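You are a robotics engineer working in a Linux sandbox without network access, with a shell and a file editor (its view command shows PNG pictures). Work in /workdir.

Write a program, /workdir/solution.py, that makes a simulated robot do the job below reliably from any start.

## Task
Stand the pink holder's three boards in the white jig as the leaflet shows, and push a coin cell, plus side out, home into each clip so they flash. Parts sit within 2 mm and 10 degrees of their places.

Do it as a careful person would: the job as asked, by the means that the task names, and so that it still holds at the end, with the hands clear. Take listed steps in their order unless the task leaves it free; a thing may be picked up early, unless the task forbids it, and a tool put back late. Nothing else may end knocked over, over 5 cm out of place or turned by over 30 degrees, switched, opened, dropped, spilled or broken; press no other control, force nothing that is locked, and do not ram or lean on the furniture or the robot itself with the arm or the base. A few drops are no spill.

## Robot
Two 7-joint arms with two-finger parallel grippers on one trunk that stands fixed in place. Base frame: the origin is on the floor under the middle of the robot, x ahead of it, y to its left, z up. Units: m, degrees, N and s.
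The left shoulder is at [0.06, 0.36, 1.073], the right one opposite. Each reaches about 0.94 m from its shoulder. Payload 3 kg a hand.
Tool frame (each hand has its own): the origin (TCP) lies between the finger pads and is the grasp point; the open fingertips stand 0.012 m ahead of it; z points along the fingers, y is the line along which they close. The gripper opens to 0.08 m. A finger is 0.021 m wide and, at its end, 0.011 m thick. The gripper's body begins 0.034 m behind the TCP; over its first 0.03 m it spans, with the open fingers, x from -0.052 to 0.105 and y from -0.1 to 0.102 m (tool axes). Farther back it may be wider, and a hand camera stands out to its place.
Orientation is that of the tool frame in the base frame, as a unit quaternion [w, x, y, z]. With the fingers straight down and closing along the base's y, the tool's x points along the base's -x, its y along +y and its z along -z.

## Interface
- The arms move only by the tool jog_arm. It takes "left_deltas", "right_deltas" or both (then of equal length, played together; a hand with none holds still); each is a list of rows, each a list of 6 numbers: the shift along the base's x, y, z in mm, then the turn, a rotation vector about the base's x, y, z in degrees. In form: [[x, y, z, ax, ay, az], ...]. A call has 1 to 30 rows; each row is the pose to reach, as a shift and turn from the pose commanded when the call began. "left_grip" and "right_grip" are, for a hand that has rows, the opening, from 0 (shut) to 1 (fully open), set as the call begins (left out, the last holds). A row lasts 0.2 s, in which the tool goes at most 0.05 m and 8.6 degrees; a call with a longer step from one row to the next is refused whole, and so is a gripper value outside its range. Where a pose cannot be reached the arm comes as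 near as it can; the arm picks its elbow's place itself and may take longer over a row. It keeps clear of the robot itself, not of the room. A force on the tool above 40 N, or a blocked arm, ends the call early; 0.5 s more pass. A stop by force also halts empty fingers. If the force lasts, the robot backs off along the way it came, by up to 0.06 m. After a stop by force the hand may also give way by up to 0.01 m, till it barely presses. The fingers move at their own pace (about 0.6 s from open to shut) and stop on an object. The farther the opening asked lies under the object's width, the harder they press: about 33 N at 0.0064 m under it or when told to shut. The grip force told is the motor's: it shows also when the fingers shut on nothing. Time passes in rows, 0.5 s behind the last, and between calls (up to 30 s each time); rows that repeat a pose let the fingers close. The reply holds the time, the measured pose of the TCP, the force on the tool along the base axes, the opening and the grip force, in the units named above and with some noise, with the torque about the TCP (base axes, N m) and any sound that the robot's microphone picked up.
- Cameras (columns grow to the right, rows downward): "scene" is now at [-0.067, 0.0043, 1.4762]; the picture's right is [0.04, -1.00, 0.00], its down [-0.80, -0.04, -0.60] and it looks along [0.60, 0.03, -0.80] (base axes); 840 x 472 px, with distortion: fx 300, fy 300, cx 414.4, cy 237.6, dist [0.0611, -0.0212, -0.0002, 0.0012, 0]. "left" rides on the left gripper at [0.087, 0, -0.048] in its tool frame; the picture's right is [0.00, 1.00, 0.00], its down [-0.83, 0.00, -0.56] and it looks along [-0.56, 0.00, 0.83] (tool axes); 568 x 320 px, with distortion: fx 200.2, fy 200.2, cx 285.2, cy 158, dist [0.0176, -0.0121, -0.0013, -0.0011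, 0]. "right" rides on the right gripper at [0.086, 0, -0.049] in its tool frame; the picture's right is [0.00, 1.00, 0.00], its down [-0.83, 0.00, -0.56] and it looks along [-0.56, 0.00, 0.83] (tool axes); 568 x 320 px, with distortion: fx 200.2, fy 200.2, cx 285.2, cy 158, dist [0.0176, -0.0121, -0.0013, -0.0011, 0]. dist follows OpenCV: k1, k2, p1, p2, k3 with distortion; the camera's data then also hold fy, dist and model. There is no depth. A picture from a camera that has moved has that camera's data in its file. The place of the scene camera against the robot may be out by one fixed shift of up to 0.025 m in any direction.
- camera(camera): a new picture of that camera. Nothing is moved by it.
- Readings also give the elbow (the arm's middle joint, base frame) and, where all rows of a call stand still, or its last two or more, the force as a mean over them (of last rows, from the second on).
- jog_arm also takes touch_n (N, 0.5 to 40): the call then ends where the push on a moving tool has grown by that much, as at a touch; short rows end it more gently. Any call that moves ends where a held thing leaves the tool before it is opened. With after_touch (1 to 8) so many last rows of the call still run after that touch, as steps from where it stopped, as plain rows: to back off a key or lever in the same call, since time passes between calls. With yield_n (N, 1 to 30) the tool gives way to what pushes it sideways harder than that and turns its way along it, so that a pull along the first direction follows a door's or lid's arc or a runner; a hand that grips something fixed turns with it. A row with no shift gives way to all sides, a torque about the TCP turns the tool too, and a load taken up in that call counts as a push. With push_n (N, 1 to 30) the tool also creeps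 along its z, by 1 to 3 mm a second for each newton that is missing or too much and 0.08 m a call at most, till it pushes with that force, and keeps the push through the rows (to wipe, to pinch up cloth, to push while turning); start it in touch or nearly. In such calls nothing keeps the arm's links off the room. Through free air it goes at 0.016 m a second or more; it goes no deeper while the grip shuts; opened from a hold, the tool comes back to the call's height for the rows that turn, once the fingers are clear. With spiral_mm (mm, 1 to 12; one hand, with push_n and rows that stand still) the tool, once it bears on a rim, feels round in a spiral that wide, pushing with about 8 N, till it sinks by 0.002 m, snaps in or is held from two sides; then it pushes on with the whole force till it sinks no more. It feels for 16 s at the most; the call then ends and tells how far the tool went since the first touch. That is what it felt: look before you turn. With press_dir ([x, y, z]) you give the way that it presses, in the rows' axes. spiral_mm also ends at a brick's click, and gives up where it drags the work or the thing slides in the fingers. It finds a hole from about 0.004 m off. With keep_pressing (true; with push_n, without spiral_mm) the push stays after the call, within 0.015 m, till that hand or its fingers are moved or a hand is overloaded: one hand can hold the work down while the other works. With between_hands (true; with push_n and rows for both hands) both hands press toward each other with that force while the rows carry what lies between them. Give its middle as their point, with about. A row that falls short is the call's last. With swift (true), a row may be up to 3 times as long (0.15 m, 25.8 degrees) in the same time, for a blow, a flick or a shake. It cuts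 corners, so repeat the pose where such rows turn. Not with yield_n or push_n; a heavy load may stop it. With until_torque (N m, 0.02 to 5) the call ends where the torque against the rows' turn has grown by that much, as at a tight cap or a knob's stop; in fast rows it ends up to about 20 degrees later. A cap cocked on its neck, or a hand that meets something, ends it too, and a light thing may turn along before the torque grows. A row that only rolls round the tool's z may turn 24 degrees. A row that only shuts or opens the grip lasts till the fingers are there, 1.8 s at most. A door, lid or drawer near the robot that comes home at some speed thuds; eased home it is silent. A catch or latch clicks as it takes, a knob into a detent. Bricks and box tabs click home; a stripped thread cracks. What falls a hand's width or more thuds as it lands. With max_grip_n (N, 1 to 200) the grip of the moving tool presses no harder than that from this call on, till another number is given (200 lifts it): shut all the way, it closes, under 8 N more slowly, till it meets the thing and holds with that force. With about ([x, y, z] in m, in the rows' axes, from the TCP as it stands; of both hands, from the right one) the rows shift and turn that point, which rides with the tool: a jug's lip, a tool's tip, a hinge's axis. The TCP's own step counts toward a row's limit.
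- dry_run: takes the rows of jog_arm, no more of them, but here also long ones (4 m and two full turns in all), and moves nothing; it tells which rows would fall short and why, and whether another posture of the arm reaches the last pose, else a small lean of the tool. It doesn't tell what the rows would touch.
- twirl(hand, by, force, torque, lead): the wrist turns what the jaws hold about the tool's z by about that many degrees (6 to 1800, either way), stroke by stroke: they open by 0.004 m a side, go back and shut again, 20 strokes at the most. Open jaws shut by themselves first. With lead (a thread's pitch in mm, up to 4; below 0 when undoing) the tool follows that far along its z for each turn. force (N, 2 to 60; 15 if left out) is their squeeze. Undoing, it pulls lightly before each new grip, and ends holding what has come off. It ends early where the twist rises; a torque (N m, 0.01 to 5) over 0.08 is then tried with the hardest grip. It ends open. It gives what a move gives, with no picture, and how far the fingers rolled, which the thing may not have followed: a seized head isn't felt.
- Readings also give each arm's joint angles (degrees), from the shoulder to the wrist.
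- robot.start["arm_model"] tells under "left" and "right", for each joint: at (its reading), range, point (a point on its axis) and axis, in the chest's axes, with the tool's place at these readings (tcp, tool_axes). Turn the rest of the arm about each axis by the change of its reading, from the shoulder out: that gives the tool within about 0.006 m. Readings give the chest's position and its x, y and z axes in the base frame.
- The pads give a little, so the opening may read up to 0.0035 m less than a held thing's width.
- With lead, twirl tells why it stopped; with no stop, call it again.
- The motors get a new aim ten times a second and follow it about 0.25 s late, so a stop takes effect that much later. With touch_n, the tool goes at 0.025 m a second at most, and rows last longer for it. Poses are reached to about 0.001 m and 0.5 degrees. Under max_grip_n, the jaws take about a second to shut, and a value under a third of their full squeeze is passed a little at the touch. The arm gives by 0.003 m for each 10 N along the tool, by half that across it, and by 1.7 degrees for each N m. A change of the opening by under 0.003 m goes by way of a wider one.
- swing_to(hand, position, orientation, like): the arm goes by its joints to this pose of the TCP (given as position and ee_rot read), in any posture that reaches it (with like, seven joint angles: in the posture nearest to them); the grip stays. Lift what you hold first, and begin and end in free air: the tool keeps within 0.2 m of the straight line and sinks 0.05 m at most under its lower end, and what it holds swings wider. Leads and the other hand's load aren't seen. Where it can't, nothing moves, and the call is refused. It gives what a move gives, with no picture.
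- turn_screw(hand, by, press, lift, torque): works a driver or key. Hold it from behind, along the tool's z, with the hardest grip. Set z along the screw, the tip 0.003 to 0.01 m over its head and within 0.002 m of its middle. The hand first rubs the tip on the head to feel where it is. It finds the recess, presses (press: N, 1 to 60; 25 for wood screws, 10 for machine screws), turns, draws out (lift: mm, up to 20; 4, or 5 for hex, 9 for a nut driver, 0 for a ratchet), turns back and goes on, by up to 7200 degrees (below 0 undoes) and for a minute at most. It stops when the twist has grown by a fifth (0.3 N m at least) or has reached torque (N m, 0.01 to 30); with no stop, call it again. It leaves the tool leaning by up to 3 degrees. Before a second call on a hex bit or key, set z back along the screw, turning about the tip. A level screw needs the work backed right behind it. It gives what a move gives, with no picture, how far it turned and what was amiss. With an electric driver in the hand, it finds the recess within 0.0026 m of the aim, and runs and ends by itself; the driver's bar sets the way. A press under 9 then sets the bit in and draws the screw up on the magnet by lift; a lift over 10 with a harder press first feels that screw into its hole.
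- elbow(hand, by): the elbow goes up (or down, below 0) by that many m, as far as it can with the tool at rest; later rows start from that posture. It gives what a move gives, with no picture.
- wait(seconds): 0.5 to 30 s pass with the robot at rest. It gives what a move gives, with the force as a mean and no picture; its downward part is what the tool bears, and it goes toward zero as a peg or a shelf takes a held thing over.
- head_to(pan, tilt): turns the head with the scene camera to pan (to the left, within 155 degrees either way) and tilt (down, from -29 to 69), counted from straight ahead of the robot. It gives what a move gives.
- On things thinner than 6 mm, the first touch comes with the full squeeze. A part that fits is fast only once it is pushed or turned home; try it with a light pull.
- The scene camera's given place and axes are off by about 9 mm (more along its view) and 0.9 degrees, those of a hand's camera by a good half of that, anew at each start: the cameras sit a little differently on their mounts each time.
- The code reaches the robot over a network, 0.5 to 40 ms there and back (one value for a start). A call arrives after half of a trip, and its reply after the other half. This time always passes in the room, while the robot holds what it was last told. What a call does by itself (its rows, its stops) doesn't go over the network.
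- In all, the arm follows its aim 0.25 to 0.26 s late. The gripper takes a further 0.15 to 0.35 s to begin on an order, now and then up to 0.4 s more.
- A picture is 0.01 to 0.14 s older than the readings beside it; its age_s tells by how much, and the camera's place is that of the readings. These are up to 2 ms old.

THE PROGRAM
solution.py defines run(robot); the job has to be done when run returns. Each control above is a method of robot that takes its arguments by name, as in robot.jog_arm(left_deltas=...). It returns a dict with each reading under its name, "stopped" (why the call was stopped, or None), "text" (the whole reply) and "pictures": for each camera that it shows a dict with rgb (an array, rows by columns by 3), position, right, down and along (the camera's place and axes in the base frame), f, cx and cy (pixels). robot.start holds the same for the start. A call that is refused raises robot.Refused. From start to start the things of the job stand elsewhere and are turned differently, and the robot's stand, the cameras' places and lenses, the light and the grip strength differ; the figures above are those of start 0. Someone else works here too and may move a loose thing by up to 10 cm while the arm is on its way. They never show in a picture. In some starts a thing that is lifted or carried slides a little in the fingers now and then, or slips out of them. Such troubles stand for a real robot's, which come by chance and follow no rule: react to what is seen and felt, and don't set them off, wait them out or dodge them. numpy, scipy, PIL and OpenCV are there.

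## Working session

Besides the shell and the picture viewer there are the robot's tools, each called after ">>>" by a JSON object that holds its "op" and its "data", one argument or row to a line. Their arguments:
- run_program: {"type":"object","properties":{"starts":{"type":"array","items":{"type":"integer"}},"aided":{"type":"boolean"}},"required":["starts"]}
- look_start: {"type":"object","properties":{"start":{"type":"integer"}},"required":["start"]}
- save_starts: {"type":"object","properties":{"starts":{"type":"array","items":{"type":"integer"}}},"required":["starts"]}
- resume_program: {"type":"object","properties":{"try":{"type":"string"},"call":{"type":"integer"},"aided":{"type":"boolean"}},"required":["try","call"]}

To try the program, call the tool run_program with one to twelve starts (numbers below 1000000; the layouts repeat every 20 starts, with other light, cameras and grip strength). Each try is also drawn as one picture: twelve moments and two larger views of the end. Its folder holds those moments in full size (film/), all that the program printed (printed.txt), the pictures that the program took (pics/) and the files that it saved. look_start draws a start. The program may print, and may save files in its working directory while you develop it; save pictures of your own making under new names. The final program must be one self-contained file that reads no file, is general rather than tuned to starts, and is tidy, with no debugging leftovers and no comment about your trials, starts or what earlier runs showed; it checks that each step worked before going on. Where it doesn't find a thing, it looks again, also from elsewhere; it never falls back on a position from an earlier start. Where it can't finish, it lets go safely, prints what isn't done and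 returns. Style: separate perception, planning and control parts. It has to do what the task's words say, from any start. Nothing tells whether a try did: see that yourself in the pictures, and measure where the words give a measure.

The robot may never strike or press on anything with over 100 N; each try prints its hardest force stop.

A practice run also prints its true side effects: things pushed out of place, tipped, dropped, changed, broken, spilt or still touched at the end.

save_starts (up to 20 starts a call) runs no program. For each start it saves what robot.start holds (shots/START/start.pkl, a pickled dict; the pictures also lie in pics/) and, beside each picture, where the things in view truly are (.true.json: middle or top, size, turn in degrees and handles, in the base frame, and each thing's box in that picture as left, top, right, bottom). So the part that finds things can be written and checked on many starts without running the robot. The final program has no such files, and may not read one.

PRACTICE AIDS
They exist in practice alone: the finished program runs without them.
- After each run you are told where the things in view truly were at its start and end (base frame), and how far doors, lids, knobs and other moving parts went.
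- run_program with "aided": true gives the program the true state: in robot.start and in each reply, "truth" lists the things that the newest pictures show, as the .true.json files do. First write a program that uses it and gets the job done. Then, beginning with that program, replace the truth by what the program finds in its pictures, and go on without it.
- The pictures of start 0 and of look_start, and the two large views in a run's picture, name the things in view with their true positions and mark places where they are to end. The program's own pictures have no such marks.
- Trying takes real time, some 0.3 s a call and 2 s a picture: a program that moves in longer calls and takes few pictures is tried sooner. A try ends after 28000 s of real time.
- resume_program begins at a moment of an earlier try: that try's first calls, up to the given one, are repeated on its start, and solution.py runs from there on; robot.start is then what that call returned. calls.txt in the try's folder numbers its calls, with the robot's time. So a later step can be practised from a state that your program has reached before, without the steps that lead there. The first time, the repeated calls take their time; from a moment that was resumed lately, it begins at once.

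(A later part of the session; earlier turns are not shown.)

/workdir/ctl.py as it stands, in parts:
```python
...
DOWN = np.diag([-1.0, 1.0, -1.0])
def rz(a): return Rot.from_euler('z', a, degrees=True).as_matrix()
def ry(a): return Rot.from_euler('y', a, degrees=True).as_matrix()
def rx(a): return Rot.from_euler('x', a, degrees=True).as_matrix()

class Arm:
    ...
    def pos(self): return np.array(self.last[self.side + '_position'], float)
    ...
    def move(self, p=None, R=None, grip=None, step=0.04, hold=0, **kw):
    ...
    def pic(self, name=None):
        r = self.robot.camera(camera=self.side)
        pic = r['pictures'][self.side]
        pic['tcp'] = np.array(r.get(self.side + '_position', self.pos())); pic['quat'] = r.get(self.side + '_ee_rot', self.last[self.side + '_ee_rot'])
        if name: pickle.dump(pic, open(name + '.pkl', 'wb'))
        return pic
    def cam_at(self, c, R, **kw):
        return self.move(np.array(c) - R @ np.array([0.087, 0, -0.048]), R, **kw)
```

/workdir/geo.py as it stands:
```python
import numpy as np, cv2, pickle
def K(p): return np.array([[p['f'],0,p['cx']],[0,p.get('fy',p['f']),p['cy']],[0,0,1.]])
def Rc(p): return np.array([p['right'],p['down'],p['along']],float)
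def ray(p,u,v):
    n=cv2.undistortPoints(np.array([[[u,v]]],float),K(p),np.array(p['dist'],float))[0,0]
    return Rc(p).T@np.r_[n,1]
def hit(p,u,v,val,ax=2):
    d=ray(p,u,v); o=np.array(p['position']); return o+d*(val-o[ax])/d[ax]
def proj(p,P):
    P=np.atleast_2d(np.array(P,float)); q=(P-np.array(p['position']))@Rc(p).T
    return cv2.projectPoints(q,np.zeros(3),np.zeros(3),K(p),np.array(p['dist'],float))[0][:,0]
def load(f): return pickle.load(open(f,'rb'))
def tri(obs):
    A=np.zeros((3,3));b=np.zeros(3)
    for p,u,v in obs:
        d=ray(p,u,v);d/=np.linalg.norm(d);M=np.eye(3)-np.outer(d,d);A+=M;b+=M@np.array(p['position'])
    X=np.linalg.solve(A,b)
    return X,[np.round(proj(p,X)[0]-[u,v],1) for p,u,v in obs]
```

```bash
cd /workdir; cat ctl.py > solution.py; cat >> solution.py <<'EOF'

def run(robot):
    L = Arm(robot, 'left'); Rr = Arm(robot, 'right')
    Rr.move([0.45, -0.42, 1.05])
    r = L.move([0.5, 0.12, 1.03], DOWN)
    print(r['text']); print(r.keys(), r['pictures'].keys())
    for i, (x, y, z) in enumerate([(0.57, 0.13, 1.03), (0.57, 0.015, 1.03), (0.57, -0.11, 1.03), (0.5, -0.09, 0.92), (0.5, 0.11, 0.92)]):
        L.cam_at([x, y, z], ry(-10) @ DOWN)
        L.pic('leaf%d' % i)
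        print(L.pos(), L.p)
    L.move([0.48, -0.01, 0.87], DOWN)
    L.pic('over')
    L.move([0.52, -0.01, 0.81], DOWN)
    L.pic('jig')
    L.move([0.50, -0.01, 0.80], DOWN)
    L.pic('jig2')
    L.move([0.42, 0.085, 0.81], DOWN)
    L.pic('cells')
    L.move([0.42, -0.06, 0.81], DOWN)
    L.pic('boards')
    L.move([0.41, -0.06, 0.86], rz(-90) @ DOWN)
    L.move([0.41, -0.06, 0.805])
    L.pic('boardsL')
    r = robot.camera(camera='scene'); print(r['text'])
EOF
```

```text
(no output)
```

>>> {"op": "run_program", "data": {
  "starts": [0],
  "aided": true
}}

```text
start 0: the program ran to its end; ended at 19 s after 26 calls; force stops 0; side effects: none; picture: runs/002_start0/film.png
truly, at the start (base frame, m): flasher board middle [0.41, -0.02, 0.768], turned 0.0 degrees; fresh coin cell middle [0.41, 0.13, 0.768], turned -90.0 degrees; flasher board middle [0.41, -0.06, 0.768], turned -180.0 degrees; fresh coin cell middle [0.41, 0.085, 0.768], turned -90.0 degrees; flasher board middle [0.41, -0.1, 0.768], turned 0.0 degrees; fresh coin cell middle [0.41, 0.04, 0.768], turned -90.0 degrees; leaflet middle [0.671, 0.015, 0.883], turned -90.0 degrees; strip of 14 circuit boards middle [0.822, 0.264, 0.753], turned -93.0 degrees; strip of 13 circuit boards middle [0.816, 0.333, 0.777], turned 74.0 degrees; strip of 11 circuit boards middle [0.795, 0.368, 0.774], turned 87.0 degrees; strip of 13 circuit boards middle [0.837, 0.304, 0.765], turned -94.0 degrees; strip of 13 circuit boards middle [0.835, 0.293, 0.759], turned 88.0 degrees; strip of 14 circuit boards middle [0.829, 0.34, 0.766], turned -91.0 degrees; strip of 14 circuit boards middle [0.843, 0.3, 0.753], turned -92.0 degrees; strip of 14 circuit boards middle [0.84, 0.335, 0.759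], turned 91.0 degrees; strip of 14 circuit boards middle [0.821, 0.369, 0.762], turned 94.0 degrees
truly, at the end (base frame, m): flasher board middle [0.41, -0.02, 0.768], turned 0.0 degrees; fresh coin cell middle [0.41, 0.13, 0.768], turned -90.0 degrees; flasher board middle [0.41, -0.06, 0.768], turned -180.0 degrees; fresh coin cell middle [0.41, 0.085, 0.768], turned -90.0 degrees; flasher board middle [0.41, -0.1, 0.768], turned 0.0 degrees; fresh coin cell middle [0.41, 0.04, 0.768], turned -90.0 degrees; leaflet middle [0.671, 0.015, 0.883], turned -90.0 degrees
time: 2.3
left_position: [0.5005, 0.1196, 1.0301]
left_ee_rot: [0.001, 0.0, 1.0, 0.001]
left_ft_force: [0.1, 0.7, 0.2]
left_moment: [-0.05, 0.02, 0.02]
left_finger_gap: 0.0799
left_finger_force: 0.0
left_joint angles: [20.0, -5.2, 8.5, 131.0, 0.8, 54.1, 28.1]
left_elbow: [0.1057, 0.3323, 1.3938]
right_position: [0.4487, -0.4199, 1.0506]
right_ee_rot: [0.0, 0.0, 1.0, 0.0]
right_ft_force: [-0.3, -0.4, 0.4]
right_moment: [0.01, 0.02, 0.0]
right_finger_gap: 0.0803
right_finger_force: 0.0
right_joint angles: [-4.8, -25.9, -3.8, 148.1, -2.0, 57.7, -7.2]
right_elbow: [-0.0018, -0.3578, 1.393]
left joints allow a turn about the tool's z of: [230.0, -90.0]
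chest position: [-0.0, 0.0003, 1.073]
chest axes: [[1.0, 0.0, -0.0001], [0.0, 1.0, -0.0001], [0.0001, 0.0001, 1.0]]
head pan, tilt: [2.5, 52.8]
dict_keys(['stopped', 'text', 'time', 'left_position', 'left_ee_rot', 'left_ft_force', 'left_moment', 'left_finger_gap', 'left_finger_force', 'left_joint angles', 'left_elbow', 'right_position', 'right_ee_rot', 'right_ft_force', 'right_moment', 'right_finger_gap', 'right_finger_force', 'right_joint angles', 'right_elbow', "left joints allow a turn about the tool's z of", 'chest position', 'chest axes', 'head pan, tilt', 'truth', 'pictures']) dict_keys([])
[0.6638 0.1303 0.9984] [0.66401339 0.13       0.99783662]
[0.6641 0.0161 0.9969] [0.66401339 0.015      0.99783662]
[ 0.6635 -0.1102  0.9971] [ 0.66401339 -0.11        0.99783662]
[ 0.5931 -0.0894  0.8875] [ 0.59401339 -0.09        0.88783662]
[0.5939 0.1089 0.8877] [0.59401339 0.11       0.88783662]
taken
```

```bash
cd /workdir; ls runs/002_start0 runs/002_start0/*/ | head -60; cat runs/002_start0/calls.txt | head -5; cat > mont.py <<'EOF'
import sys, cv2, numpy as np, pickle
def rgb(f):
    if f.endswith('.pkl'): return pickle.load(open(f,'rb'))['rgb'][:,:,::-1].copy()
    return cv2.imread(f)
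def grid(ims,cols,out):
    h=max(i.shape[0] for i in ims); w=max(i.shape[1] for i in ims)
    ims=[cv2.copyMakeBorder(i,0,h-i.shape[0]+2,0,w-i.shape[1]+2,cv2.BORDER_CONSTANT) for i in ims]
    while len(ims)%cols: ims.append(np.zeros_like(ims[0]))
    cv2.imwrite(out,np.vstack([np.hstack(ims[k:k+cols]) for k in range(0,len(ims),cols)]))
def zoom(im,box,s,flip=False):
    a=im[box[1]:box[3],box[0]:box[2]]
    if flip: a=a[::-1,::-1]
    return cv2.resize(a,None,fx=s,fy=s,interpolation=cv2.INTER_CUBIC)
EOF
python3 -c "
from mont import *
d='runs/002_start0/'
grid([zoom(rgb(d+n+'.pkl'),(0,0,568,320),1.4,True) for n in ['leaf1','leaf2','leaf3','leaf4']],2,'tmp/a.png')
grid([zoom(rgb(d+n+'.pkl'),(0,0,568,320),1.4,True) for n in ['over','jig','jig2','cells','boards','boardsL']],2,'tmp/b.png')
"
```

```text
runs/002_start0:
boards.pkl
boardsL.pkl
calls.txt
cells.pkl
film
film.png
jig.pkl
jig2.pkl
leaf0.pkl
leaf1.pkl
leaf2.pkl
leaf3.pkl
leaf4.pkl
over.pkl
pics
printed.txt
solution.py

runs/002_start0/film/:
00_0s.png
01_0s.png
02_7s.png
03_7s.png
04_12s.png
05_12s.png
06_18s.png
07_18s.png
08_19s.png
09_19s.png
10_19s.png
11_19s.png

runs/002_start0/pics/:
000_left.json
000_left.png
000_right.json
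000_right.png
000_scene.json
000_scene.png
004_left.json
004_left.png
006_left.json
006_left.png
009_left.json
009_left.png
011_left.json
011_left.png
013_left.json
013_left.png
015_left.json
015_left.png
018_left.json
018_left.png
020_left.json
020_left.png
022_left.json
022_left.png
024_left.json
024_left.png
1 1.4 s jog_arm
2 2.3 s jog_arm
3 3.8 s jog_arm
4 3.8 s camera
5 4.9 s jog_arm
```

View /workdir/tmp/a.png

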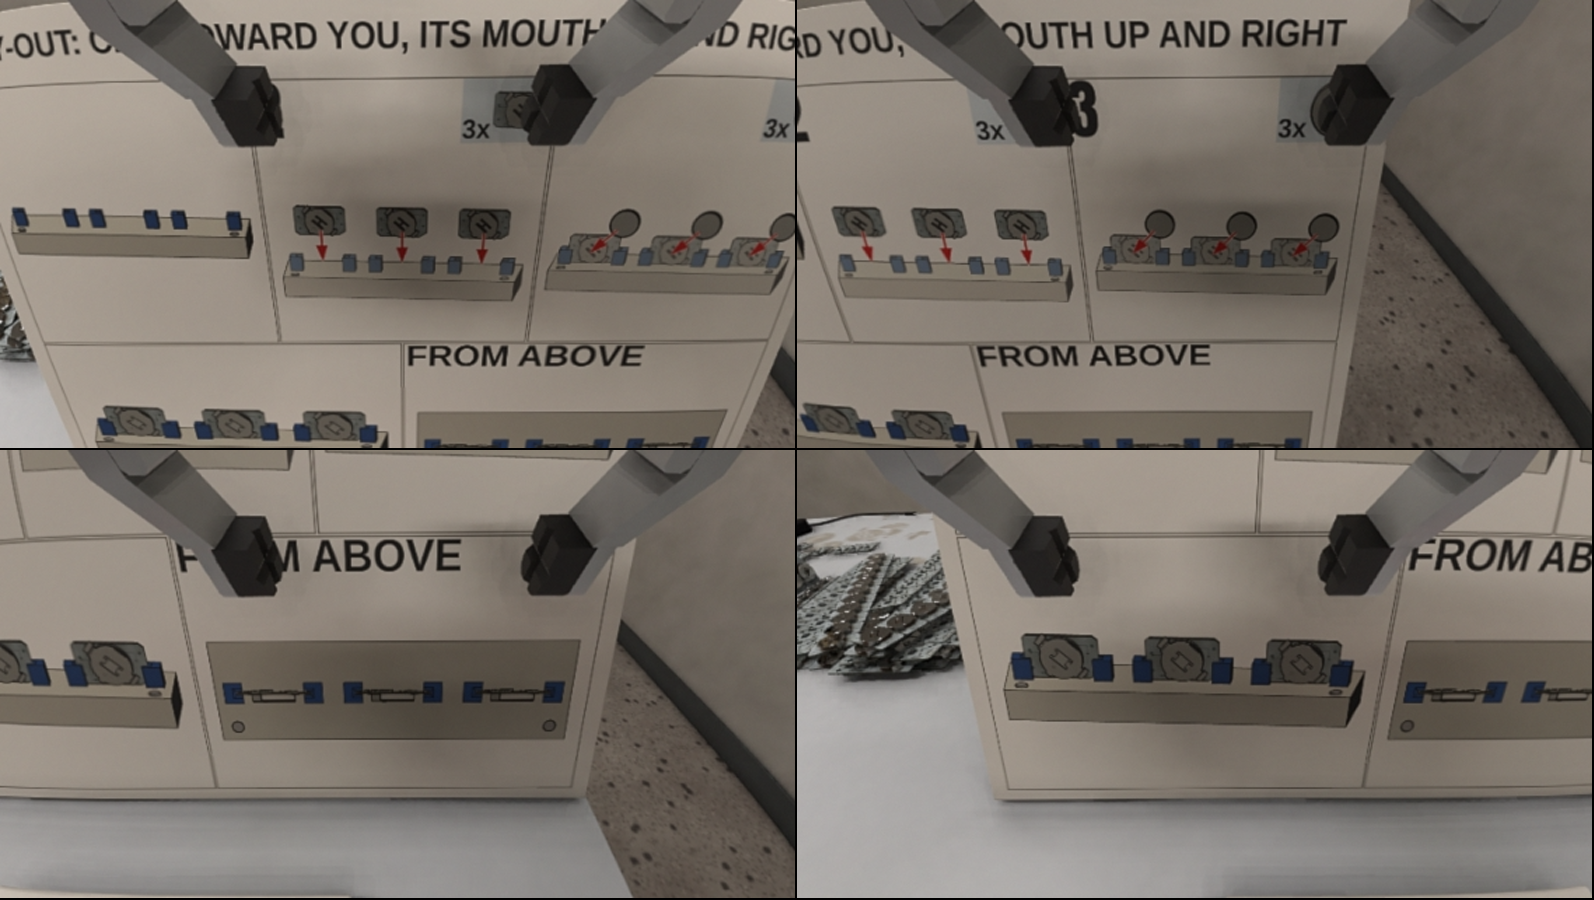

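View /workdir/tmp/b.png

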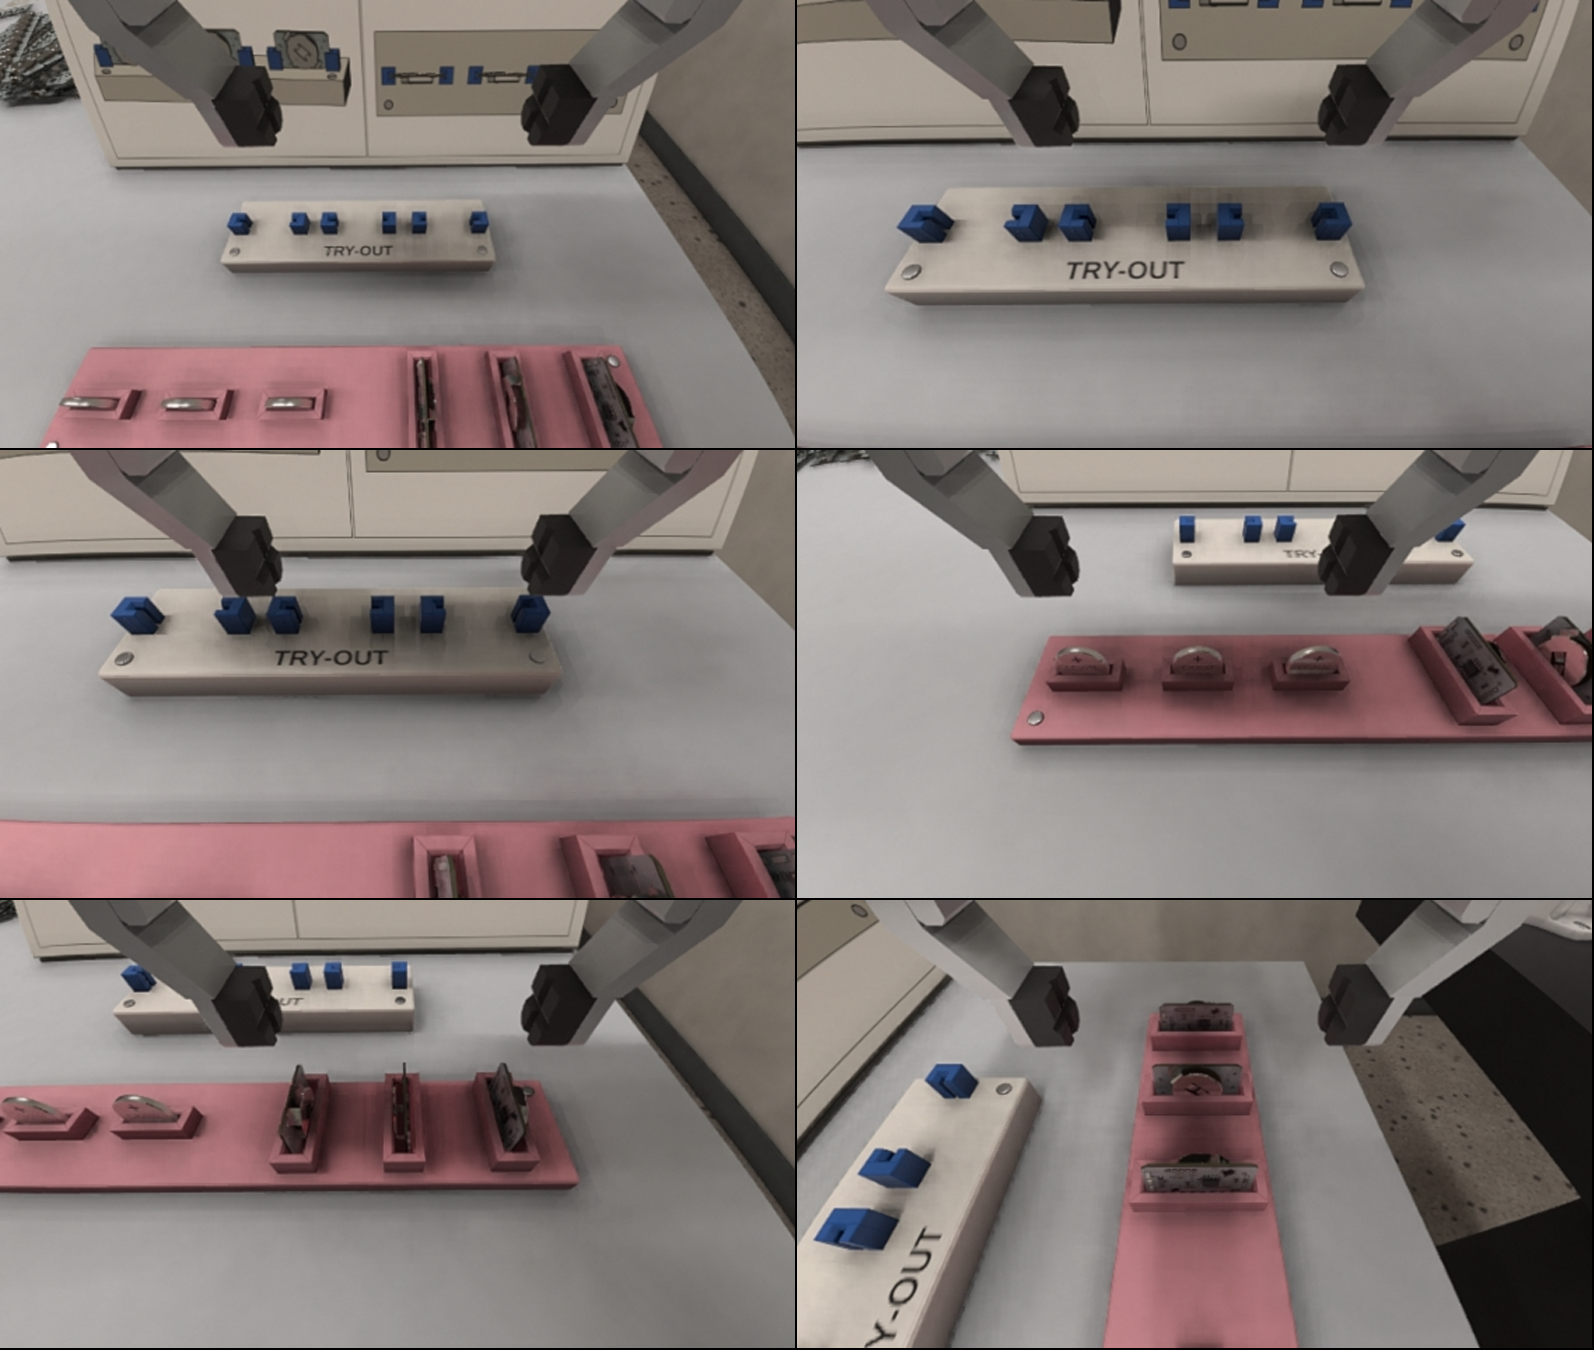

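```bash
cd /workdir; cat ctl.py > solution.py; cat >> solution.py <<'EOF'

CAM = np.array([0.087, 0, -0.048]); AX = np.array([-0.56, 0, 0.83])
def look(A, target, dist, yaw, tilt, name, roll=0, up=0):
    R = rz(yaw) @ ry(-tilt) @ rx(roll) @ DOWN
    ax = R @ (ry(up) @ AX)
    p = np.array(target) - ax * dist - R @ CAM
    low = min((p + R @ np.array(c))[2] for c in [(0.0105,0.05,0.012),(-0.0105,0.05,0.012),(0.0105,-0.05,0.012),(-0.0105,-0.05,0.012),(0.105,0.1,-0.034),(0.105,-0.1,-0.034)])
    if low < 0.789: 
        print(name, 'raised', 0.789 - low); p[2] += 0.789 - low
    if np.linalg.norm(Rot.from_matrix(R @ A.R.T).as_rotvec()) > 0.3:
        A.move(A.p + [0, 0, 0.05]); A.move(p + [0, 0, 0.05], R)
    A.move(p, R, hold=1)
    A.pic(name); print(name, A.pos(), A.p)

def run(robot):
    L = Arm(robot, 'left'); Rr = Arm(robot, 'right')
    Rr.move([0.45, -0.45, 1.05])
    L.move([0.45, 0.05, 0.9], DOWN)
    look(L, [0.41, 0.085, 0.772], 0.05, 0, 20, 'c0')
    look(L, [0.41, 0.13, 0.772], 0.06, 0, 20, 'c1')
    look(L, [0.41, -0.06, 0.772], 0.05, 0, 0, 'bt', up=25)
    look(L, [0.41, -0.06, 0.772], 0.05, -90, 15, 'b1')
    look(L, [0.41, -0.02, 0.772], 0.05, -90, 20, 'b0back')
    look(L, [0.41, 0.085, 0.772], 0.06, -90, 0, 'cside', up=25)
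    look(L, [0.41, 0.085, 0.772], 0.06, -180, 10, 'cback')
    look(L, [0.51, 0.0, 0.785], 0.06, -90, 0, 'j0', up=25)
    look(L, [0.51, -0.05, 0.785], 0.06, -90, 10, 'j1')
    look(L, [0.51, 0.0, 0.785], 0.06, 0, 0, 'j2', up=25)
    look(L, [0.51, -0.045, 0.785], 0.06, 0, 0, 'j3', up=25)
    look(L, [0.51, 0.03, 0.785], 0.06, 0, 0, 'j4', up=25)
    look(L, [0.51, -0.02, 0.785], 0.1, 0, 0, 'j5')
    look(L, [0.51, 0.02, 0.785], 0.07, 70, 0, 'j6', up=15)
    look(L, [0.41, -0.1, 0.772], 0.05, 80, 20, 'b2')
    look(L, [0.41, -0.02, 0.772], 0.05, 80, 15, 'b0')
    L.move(L.p + [0, 0, 0.1])
    # pick the first board and show it
    L.move([0.41, -0.02, 0.84], DOWN, grip=0.3)
    L.move([0.41, -0.02, 0.782], step=0.02, hold=1)
    L.pic('g0')
    r = L.move(grip=0.0, hold=4); print(r['text'])
    L.pic('g1')
    r = L.move([0.41, -0.02, 0.85], step=0.01); print(r['text'], r['truth'][:3])
    L.pic('g2')
    L.move([0.40, -0.02, 1.0])
    R = rz(90) @ ry(-56) @ DOWN
    print(robot.dry_run(right_deltas=[list(np.r_[(np.array([0.40, -0.25, 1.0]) - Rr.p) * 1000, Rot.from_matrix(R @ Rr.R.T).as_rotvec(degrees=True)])])['text'])
EOF
```

```text
(no output)
```

>>> {"op": "run_program", "data": {
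  "starts": [0],
  "aided": true
}}

```text
start 0: the program ran to its end; ended at 63 s after 62 calls; force stops 0; side effects: try board1 is still touched; picture: runs/003_start0/film.png
truly, at the start (base frame, m): flasher board middle [0.41, -0.02, 0.768], turned 0.0 degrees; fresh coin cell middle [0.41, 0.13, 0.768], turned -90.0 degrees; flasher board middle [0.41, -0.06, 0.768], turned -180.0 degrees; fresh coin cell middle [0.41, 0.085, 0.768], turned -90.0 degrees; flasher board middle [0.41, -0.1, 0.768], turned 0.0 degrees; fresh coin cell middle [0.41, 0.04, 0.768], turned -90.0 degrees; leaflet middle [0.671, 0.015, 0.883], turned -90.0 degrees; strip of 14 circuit boards middle [0.822, 0.264, 0.753], turned -93.0 degrees; strip of 13 circuit boards middle [0.816, 0.333, 0.777], turned 74.0 degrees; strip of 11 circuit boards middle [0.795, 0.368, 0.774], turned 87.0 degrees; strip of 13 circuit boards middle [0.837, 0.304, 0.765], turned -94.0 degrees; strip of 13 circuit boards middle [0.835, 0.293, 0.759], turned 88.0 degrees; strip of 14 circuit boards middle [0.829, 0.34, 0.766], turned -91.0 degrees; strip of 14 circuit boards middle [0.843, 0.3, 0.753], turned -92.0 degrees; strip of 14 circuit boards middle [0.84, 0.335, 0.759], turned 91.0 degrees; strip of 14 circuit boards middle [0.821, 0.369, 0.762], turned 94.0 degrees
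truly, at the end (base frame, m): flasher board middle [0.4, -0.02, 0.987], turned 0.0 degrees; fresh coin cell middle [0.41, 0.13, 0.768], turned -90.0 degrees; flasher board middle [0.41, -0.06, 0.768], turned -180.0 degrees; fresh coin cell middle [0.41, 0.085, 0.768], turned -90.0 degrees; flasher board middle [0.41, -0.1, 0.768], turned 0.0 degrees; fresh coin cell middle [0.41, 0.04, 0.768], turned -90.0 degrees; leaflet middle [0.686, 0.015, 0.883], turned -89.0 degrees
7349
j4 [0.5882 0.0298 0.8013] [0.58759445 0.03       0.801     ]
j5 [ 0.5417 -0.0207  0.8198] [ 0.541 -0.02   0.82 ]
j6 [0.5316 0.0804 0.8033] [0.53194849 0.08030298 0.803266  ]
b2 raised 0.017796336533244417
b2 [ 0.4192 -0.0426  0.804 ] [ 0.42001342 -0.04321107  0.80386752]
b0 raised 0.022316904098875545
b0 [0.4192 0.0378 0.8038] [0.42018828 0.03778059 0.80330871]
time: 60.0
left_position: [0.4097, -0.0195, 0.7816]
left_ee_rot: [0.0, -0.001, 1.0, 0.001]
left_ft_force: [-0.5, -0.1, -0.6]
left_mean force: [0.13, 0.03, 0.1]
left_moment: [-0.02, -0.01, -0.01]
left_finger_gap: 0.005
left_finger_force: 32.6
left_joint angles: [83.6, 32.3, -31.9, 130.4, 38.6, 26.7, 20.4]
left_elbow: [0.1275, 0.1386, 1.3039]
right_position: [0.4498, -0.4503, 1.0504]
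right_ee_rot: [0.0, 0.0, 1.0, 0.0]
right_ft_force: [-1.0, -1.1, 0.5]
right_mean force: [0.0, 0.08, 0.03]
right_moment: [0.02, -0.03, 0.01]
right_finger_gap: 0.0803
right_finger_force: 0.0
right_joint angles: [-6.6, -24.6, -6.2, 147.1, -3.1, 57.5, -10.5]
right_elbow: [0.0006, -0.3609, 1.3947]
left joints allow a turn about the tool's z of: [300.0, -110.0]
chest position: [-0.0001, 0.0002, 1.073]
chest axes: [[1.0, 0.0, 0.0], [0.0, 1.0, 0.0], [0.0, 0.0, 1.0]]
head pan, tilt: [2.5, 52.8]
time: 61.9
left_position: [0.4098, -0.0194, 0.8501]
left_ee_rot: [0.0, -0.002, 1.0, 0.001]
left_ft_force: [-0.3, 1.1, 0.4]
left_moment: [0.0, 0.0, 0.01]
left_finger_gap: 0.005
left_finger_force: 32.8
left_joint angles: [91.6, 22.9, -42.1, 133.0, 28.6, 32.9, 27.5]
left_elbow: [0.1097, 0.1788, 1.3393]
right_position: [0.4498, -0.4503, 1.0504]
right_ee_rot: [0.0, 0.0, 1.0, 0.0]
right_ft_force: [0.9, -0.5, 0.1]
right_moment: [-0.03, 0.02, -0.02]
right_finger_gap: 0.0803
right_finger_force: 0.2
right_joint angles: [-6.6, -24.6, -6.2, 147.1, -3.0, 57.5, -10.6]
right_elbow: [0.0006, -0.3609, 1.3947]
left joints allow a turn about the tool's z of: [260.0, -110.0]
chest position: [-0.0001, 0.0002, 1.073]
chest axes: [[1.0, 0.0, 0.0], [0.0, 1.0, 0.0], [0.0, 0.0, 1.0]]
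head pan, tilt: [2.5, 52.8] [{'name': 'flasher board', 'centre': [0.41, -0.02, 0.837], 'size': [0.034, 0.021, 0.006], 'yaw': 0.0, 'tilt': 89, 'foot_top_z': [0.826, 0.847]}, {'name': 'fresh coin cell', 'centre': [0.41, 0.13, 0.768], 'size': [0.02, 0.02, 0.003], 'yaw': -90.0, 'tilt': 90, 'foot_top_z': [0.758, 0.778]}, {'name': 'flasher board', 'centre': [0.41, -0.06, 0.768], 'size': [0.034, 0.021, 0.006], 'yaw': -180.0, 'tilt': 92, 'foot_top_z': [0.758, 0.779]}]
every row is in reach
```

```bash
cd /workdir; python3 -c "
from mont import *
from geo import *
d='runs/003_start0/'
def Z(n,P,w=70,h=55,s=3.5):
    p=load(d+n+'.pkl'); u,v=proj(p,P)[0].astype(int); u=np.clip(u,w,568-w); v=np.clip(v,h,320-h)
    a=zoom(p['rgb'][:,:,::-1],(u-w,v-h,u+w,v+h),s,True); a=np.clip((a/255.)**0.7*290,0,255).astype('uint8'); cv2.putText(a,n,(5,20),0,0.7,(0,255,255),2); return a
grid([Z('c0',[.41,.085,.768]),Z('cback',[.41,.085,.768]),Z('cside',[.41,.085,.768]),Z('b1',[.41,-.06,.768]),Z('b2',[.41,-.1,.768]),Z('b0',[.41,-.02,.768]),Z('b0back',[.41,-.02,.768]),Z('bt',[.41,-.06,.768],w=90,h=70,s=2.72),Z('g2',[.41,-.02,.84])],3,'tmp/a.png')
"
```

```text
(no output)
```

View /workdir/tmp/a.png

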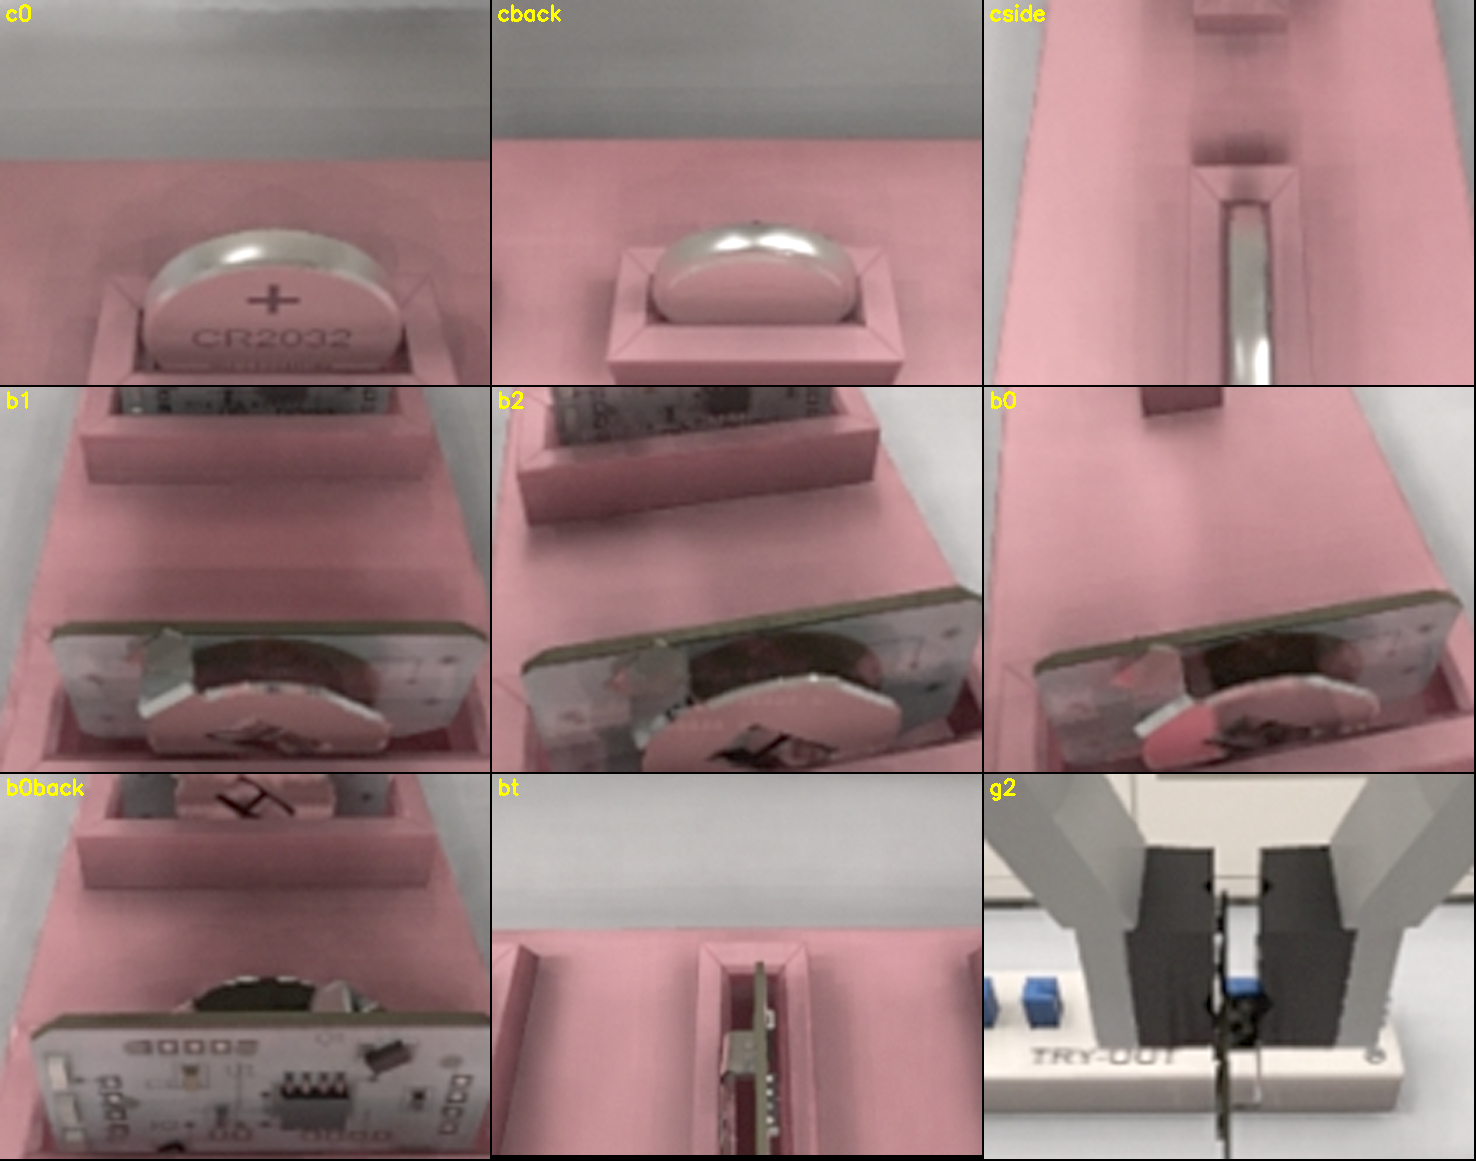

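```bash
cd /workdir; python3 -c "
from mont import *
from geo import *
d='runs/003_start0/'
def F(n,box,s):
    p=load(d+n+'.pkl')
    a=zoom(p['rgb'][:,:,::-1],box,s,True); a=np.clip((a/255.)**0.7*290,0,255).astype('uint8'); cv2.putText(a,n,(5,20),0,0.7,(0,255,255),2); return a
grid([F('j2',(100,0,470,130),4),F('j0',(100,0,470,150),4)],1,'tmp/a.png')
"; cat runs/003_start0/printed.txt | head -24
```

```text
c0 raised 0.017796336533244417
c0 [0.4675 0.0856 0.8033] [0.467665   0.085      0.80386752]
c1 raised 0.011912200583345078
c1 [0.4591 0.1299 0.8039] [0.45956395 0.13       0.80386752]
bt raised 0.027554915509239497
bt [ 0.4898 -0.0613  0.8005] [ 0.48916204 -0.06        0.801     ]
b1 raised 0.022316904098875545
b1 [ 0.4108 -0.1186  0.8037] [ 0.41       -0.11867195  0.80330871]
b0back raised 0.017796336533244417
b0back [ 0.4097 -0.0771  0.8047] [ 0.41       -0.077665    0.80386752]
cside raised 0.01766589861108736
cside [0.4097 0.0077 0.8011] [0.41       0.00740555 0.801     ]
cback raised 0.019595532258813275
cback [0.3575 0.0853 0.8024] [0.35772383 0.085      0.802641  ]
j0 raised 0.004665898611087349
j0 [ 0.5095 -0.078   0.8007] [ 0.51       -0.07759445  0.801     ]
j1 raised 0.006595532258813264
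j1 [ 0.5096 -0.1024  0.8028] [ 0.51       -0.10227617  0.802641  ]
j2 raised 0.004665898611087349
j2 [ 5.873e-01 -2.000e-04  8.011e-01] [0.58759445 0.         0.801     ]
j3 raised 0.004665898611087349
j3 [ 0.5874 -0.044   0.8013] [ 0.58759445 -0.045       0.801     ]
j4 raised 0.004665898611087349
j4 [0.5882 0.0298 0.8013] [0.58759445 0.03       0.801     ]
```

View /workdir/tmp/a.png

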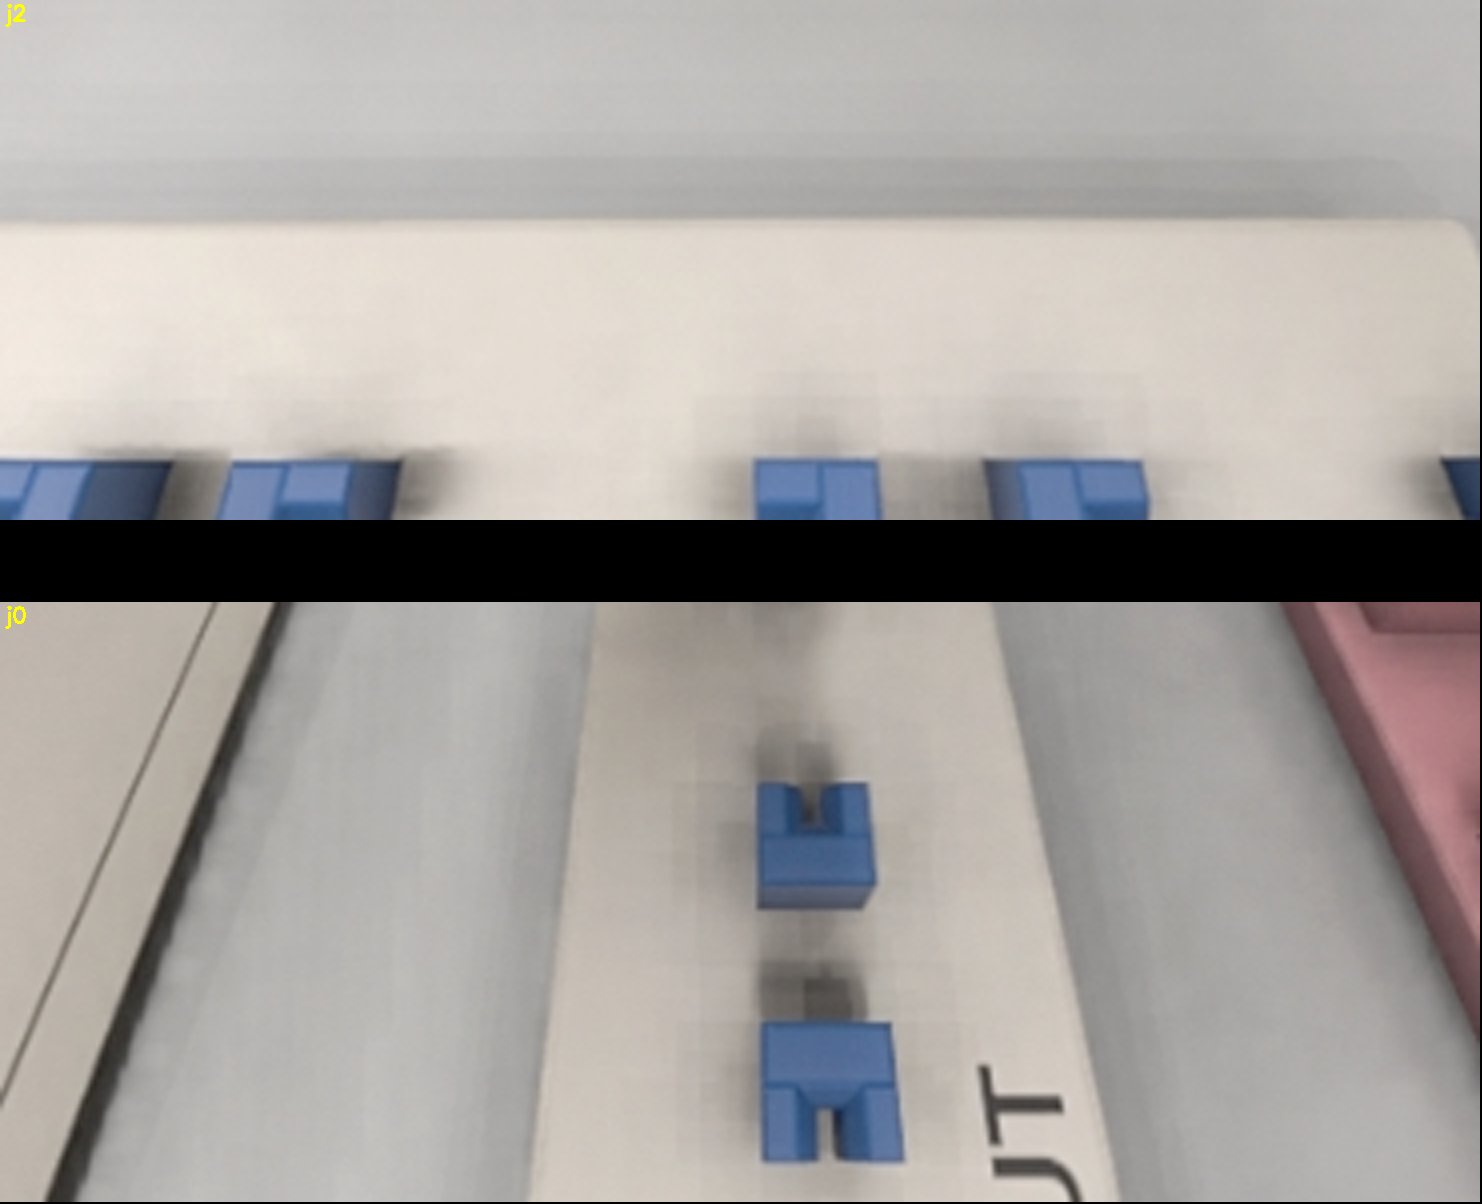

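```bash
cd /workdir; cat > ba.py <<'EOF'
from geo import *
from mont import grid, zoom
from scipy.spatial.transform import Rotation as Rot
from scipy.optimize import least_squares
from scipy.ndimage import map_coordinates, gaussian_filter
import glob,sys
P0=dict(tx=0,ty=0,tz=0,rx=0,ry=0,rz=0,
 jx=510,jy=-20,jyaw=0,jx0=-25,jx1=25,jhy=82,jz=770,pitch=55,pin=14.5,pout=22.5,ph=4,pz=781,
 hx=410,hy=-60,hyaw=0,hx0=-25,hx1=25,hy0=-60,hy1=220,hz=756,bp=40,bl=21,bw=7,bz=765,c0=100,cp=45,cl=14,cw=5,cz=765)
def boxes(q):
    J=[((q['jx0'],-q['jhy'],750),(q['jx1'],q['jhy'],q['jz']),'plate')]
    for k in (-1,0,1):
        for s in (-1,1):
            a,b=sorted((k*q['pitch']+s*q['pin'],k*q['pitch']+s*q['pout']))
            J.append(((-q['ph'],a,q['jz']),(q['ph'],b,q['pz']),'post%+d'%s))
    H=[((q['hx0'],q['hy0'],750),(q['hx1'],q['hy1'],q['hz']),'plate')]
    for k in (-1,0,1):
        H.append(((-q['bl'],k*q['bp']-q['bw'],q['hz']),(q['bl'],k*q['bp']+q['bw'],q['bz']),'pocket'))
    for k in range(3):
        y=q['c0']+k*q['cp']
        H.append(((-q['cw'],y-q['cl'],q['hz']),(q['cw'],y+q['cl'],q['cz']),'pocket'))
    out=[]
    for B,(x,y,a) in ((J,(q['jx'],q['jy'],q['jyaw'])),(H,(q['hx'],q['hy'],q['hyaw']))):
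        R=Rot.from_euler('z',a,degrees=True).as_matrix()
        out+=[(np.array(lo,float),np.array(hi,float),R,np.array([x,y,0.]),n) for lo,hi,n in B]
    return out
def cam(p,q):
    R=Rc(p).T; return np.array(p['position'])*1000+R@[q['tx'],q['ty'],q['tz']], R@Rot.from_rotvec([q['rx'],q['ry'],q['rz']],degrees=True).as_matrix()
def pr(p,q,X):
    o,R=cam(p,q); c=(X-o)@R; x=c[:,0]/c[:,2]; y=c[:,1]/c[:,2]; k1,k2,p1,p2,k3=p['dist']; r=x*x+y*y; g=1+k1*r+k2*r*r
    uv=np.c_[p['f']*(x*g+2*p1*x*y+p2*(r+2*x*x))+p['cx'],p['fy']*(y*g+p1*(r+2*y*y)+2*p2*x*y)+p['cy']]
    uv[(c[:,2]<5)|(r>3)]=-1000
    return uv
def samples(B):
    S=[]
    for i,(lo,hi,R,t,n) in enumerate(B):
        for ax in range(3):
            for a in (0,1):
                for b in (0,1):
                    m=max(3,min(20,int((hi[ax]-lo[ax])/2)))
                    for f in np.linspace(0.2,0.8,m) if m<8 else np.linspace(0.08,0.92,m):
                        w=np.zeros(3);w[ax]=f;w[(ax+1)%3]=a;w[(ax+2)%3]=b
                        if ax!=2 and w[2]==0 and not n.startswith('post'): continue
                        if n.startswith('post') and ax==0 and w[1]==(0 if n=='post+1' else 1): continue
                        S.append((i,*w,ax))
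    return np.array(S)
def pts(B,S,d=0):
    i=S[:,0].astype(int);lo=np.array([b[0] for b in B])[i];hi=np.array([b[1] for b in B])[i]
    L=lo+(hi-lo)*S[:,1:4]+d*np.eye(3)[S[:,4].astype(int)]
    return np.einsum('nij,nj->ni',np.array([b[2] for b in B])[i],L)+np.array([b[3] for b in B])[i]
def visible(B,o,X):
    v=np.ones(len(X),bool)
    for lo,hi,R,t,n in B:
        oo=(o-t)@R; d=(X-t)@R-oo
        t0=(lo+.05-oo)/d;t1=(hi-.05-oo)/d
        a=np.minimum(t0,t1).max(1);b=np.maximum(t0,t1).min(1)
        v&=~((a<b)&(a<1)&(b>0))
    return v
def measure(p,q,B,S,rng):
    X=pts(B,S);uv=pr(p,q,X);t=pr(p,q,pts(B,S,.1))-uv
    ok=visible(B,cam(p,q)[0],X)&(uv[:,0]>4)&(uv[:,0]<563)&(uv[:,1]>4)&(uv[:,1]<315)&(np.linalg.norm(t,axis=1)>.02)
    ok&=~((uv[:,1]>205)&(abs(uv[:,0]-284)>60))
    idx=np.where(ok)[0];uv=uv[ok];t=t[ok];t/=np.linalg.norm(t,axis=1)[:,None];n=np.c_[-t[:,1],t[:,0]]
    s=np.arange(-rng-.5,rng+.51,.25)
    g=uv[:,None]+n[:,None]*s[None,:,None]
    pf=np.stack([map_coordinates(p['sm'][:,:,c],[g[...,1],g[...,0]],order=3,mode='nearest') for c in range(3)],-1)
    G=np.linalg.norm(pf[:,4:]-pf[:,:-4],axis=-1);s=s[2:-2]
    j=G.argmax(1);k=np.clip(j,1,len(s)-2);r=np.arange(len(j))
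    off=s[k]+.125*(G[r,k-1]-G[r,k+1])/(G[r,k-1]-2*G[r,k]+G[r,k+1]-1e-9)
    good=(j==k)&(G[r,j]>8)
    return idx[good],(uv+n*off[:,None])[good],n[good],np.clip(G[r,j][good]/30,0,1)
def fit(pics,q,free,rngs):
    for rng in rngs:
        B=boxes(q);S=samples(B);M=[measure(p,q,B,S,rng) for p in pics]
        def res(x):
            qq={**q,**dict(zip(free,x))};X=pts(boxes(qq),S)
            return np.concatenate([((pr(p,qq,X[i])-uv)*n).sum(1)*w for p,(i,uv,n,w) in zip(pics,M)])
        r=least_squares(res,[q[k] for k in free],loss='cauchy',f_scale=max(.3,rng/5),max_nfev=15)
        q={**q,**dict(zip(free,r.x))}
        print(rng,len(r.fun),np.median(abs(r.fun)).round(3),flush=True)
    return q
def draw(p,q,s=2):
    B=boxes(q);S=samples(B);X=pts(B,S);uv=pr(p,q,X)[visible(B,cam(p,q)[0],X)]
    a=cv2.resize(p['rgb'][:,:,::-1],None,fx=s,fy=s,interpolation=cv2.INTER_CUBIC)
    for u,v in uv:
        if 0<u<568 and 0<v<320: cv2.circle(a,(int((u+.5)*s),int((v+.5)*s)),1,(0,255,0),-1)
    return a[::-1,::-1]
def getp(f):
    p=load(f);p['sm']=gaussian_filter(p['rgb'].astype(float),(.5,.5,0));return p
if __name__=='__main__':
    pics=[getp('runs/002_start0/%s.pkl'%n) for n in ['over','cells','boardsL','jig']]
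    grid([draw(p,P0,1.4) for p in pics],2,'tmp/a.png')
EOF
python3 ba.py
```

```text
/workdir/ba.py:55: RuntimeWarning: divide by zero encountered in divide
  t0=(lo+.05-oo)/d;t1=(hi-.05-oo)/d
```

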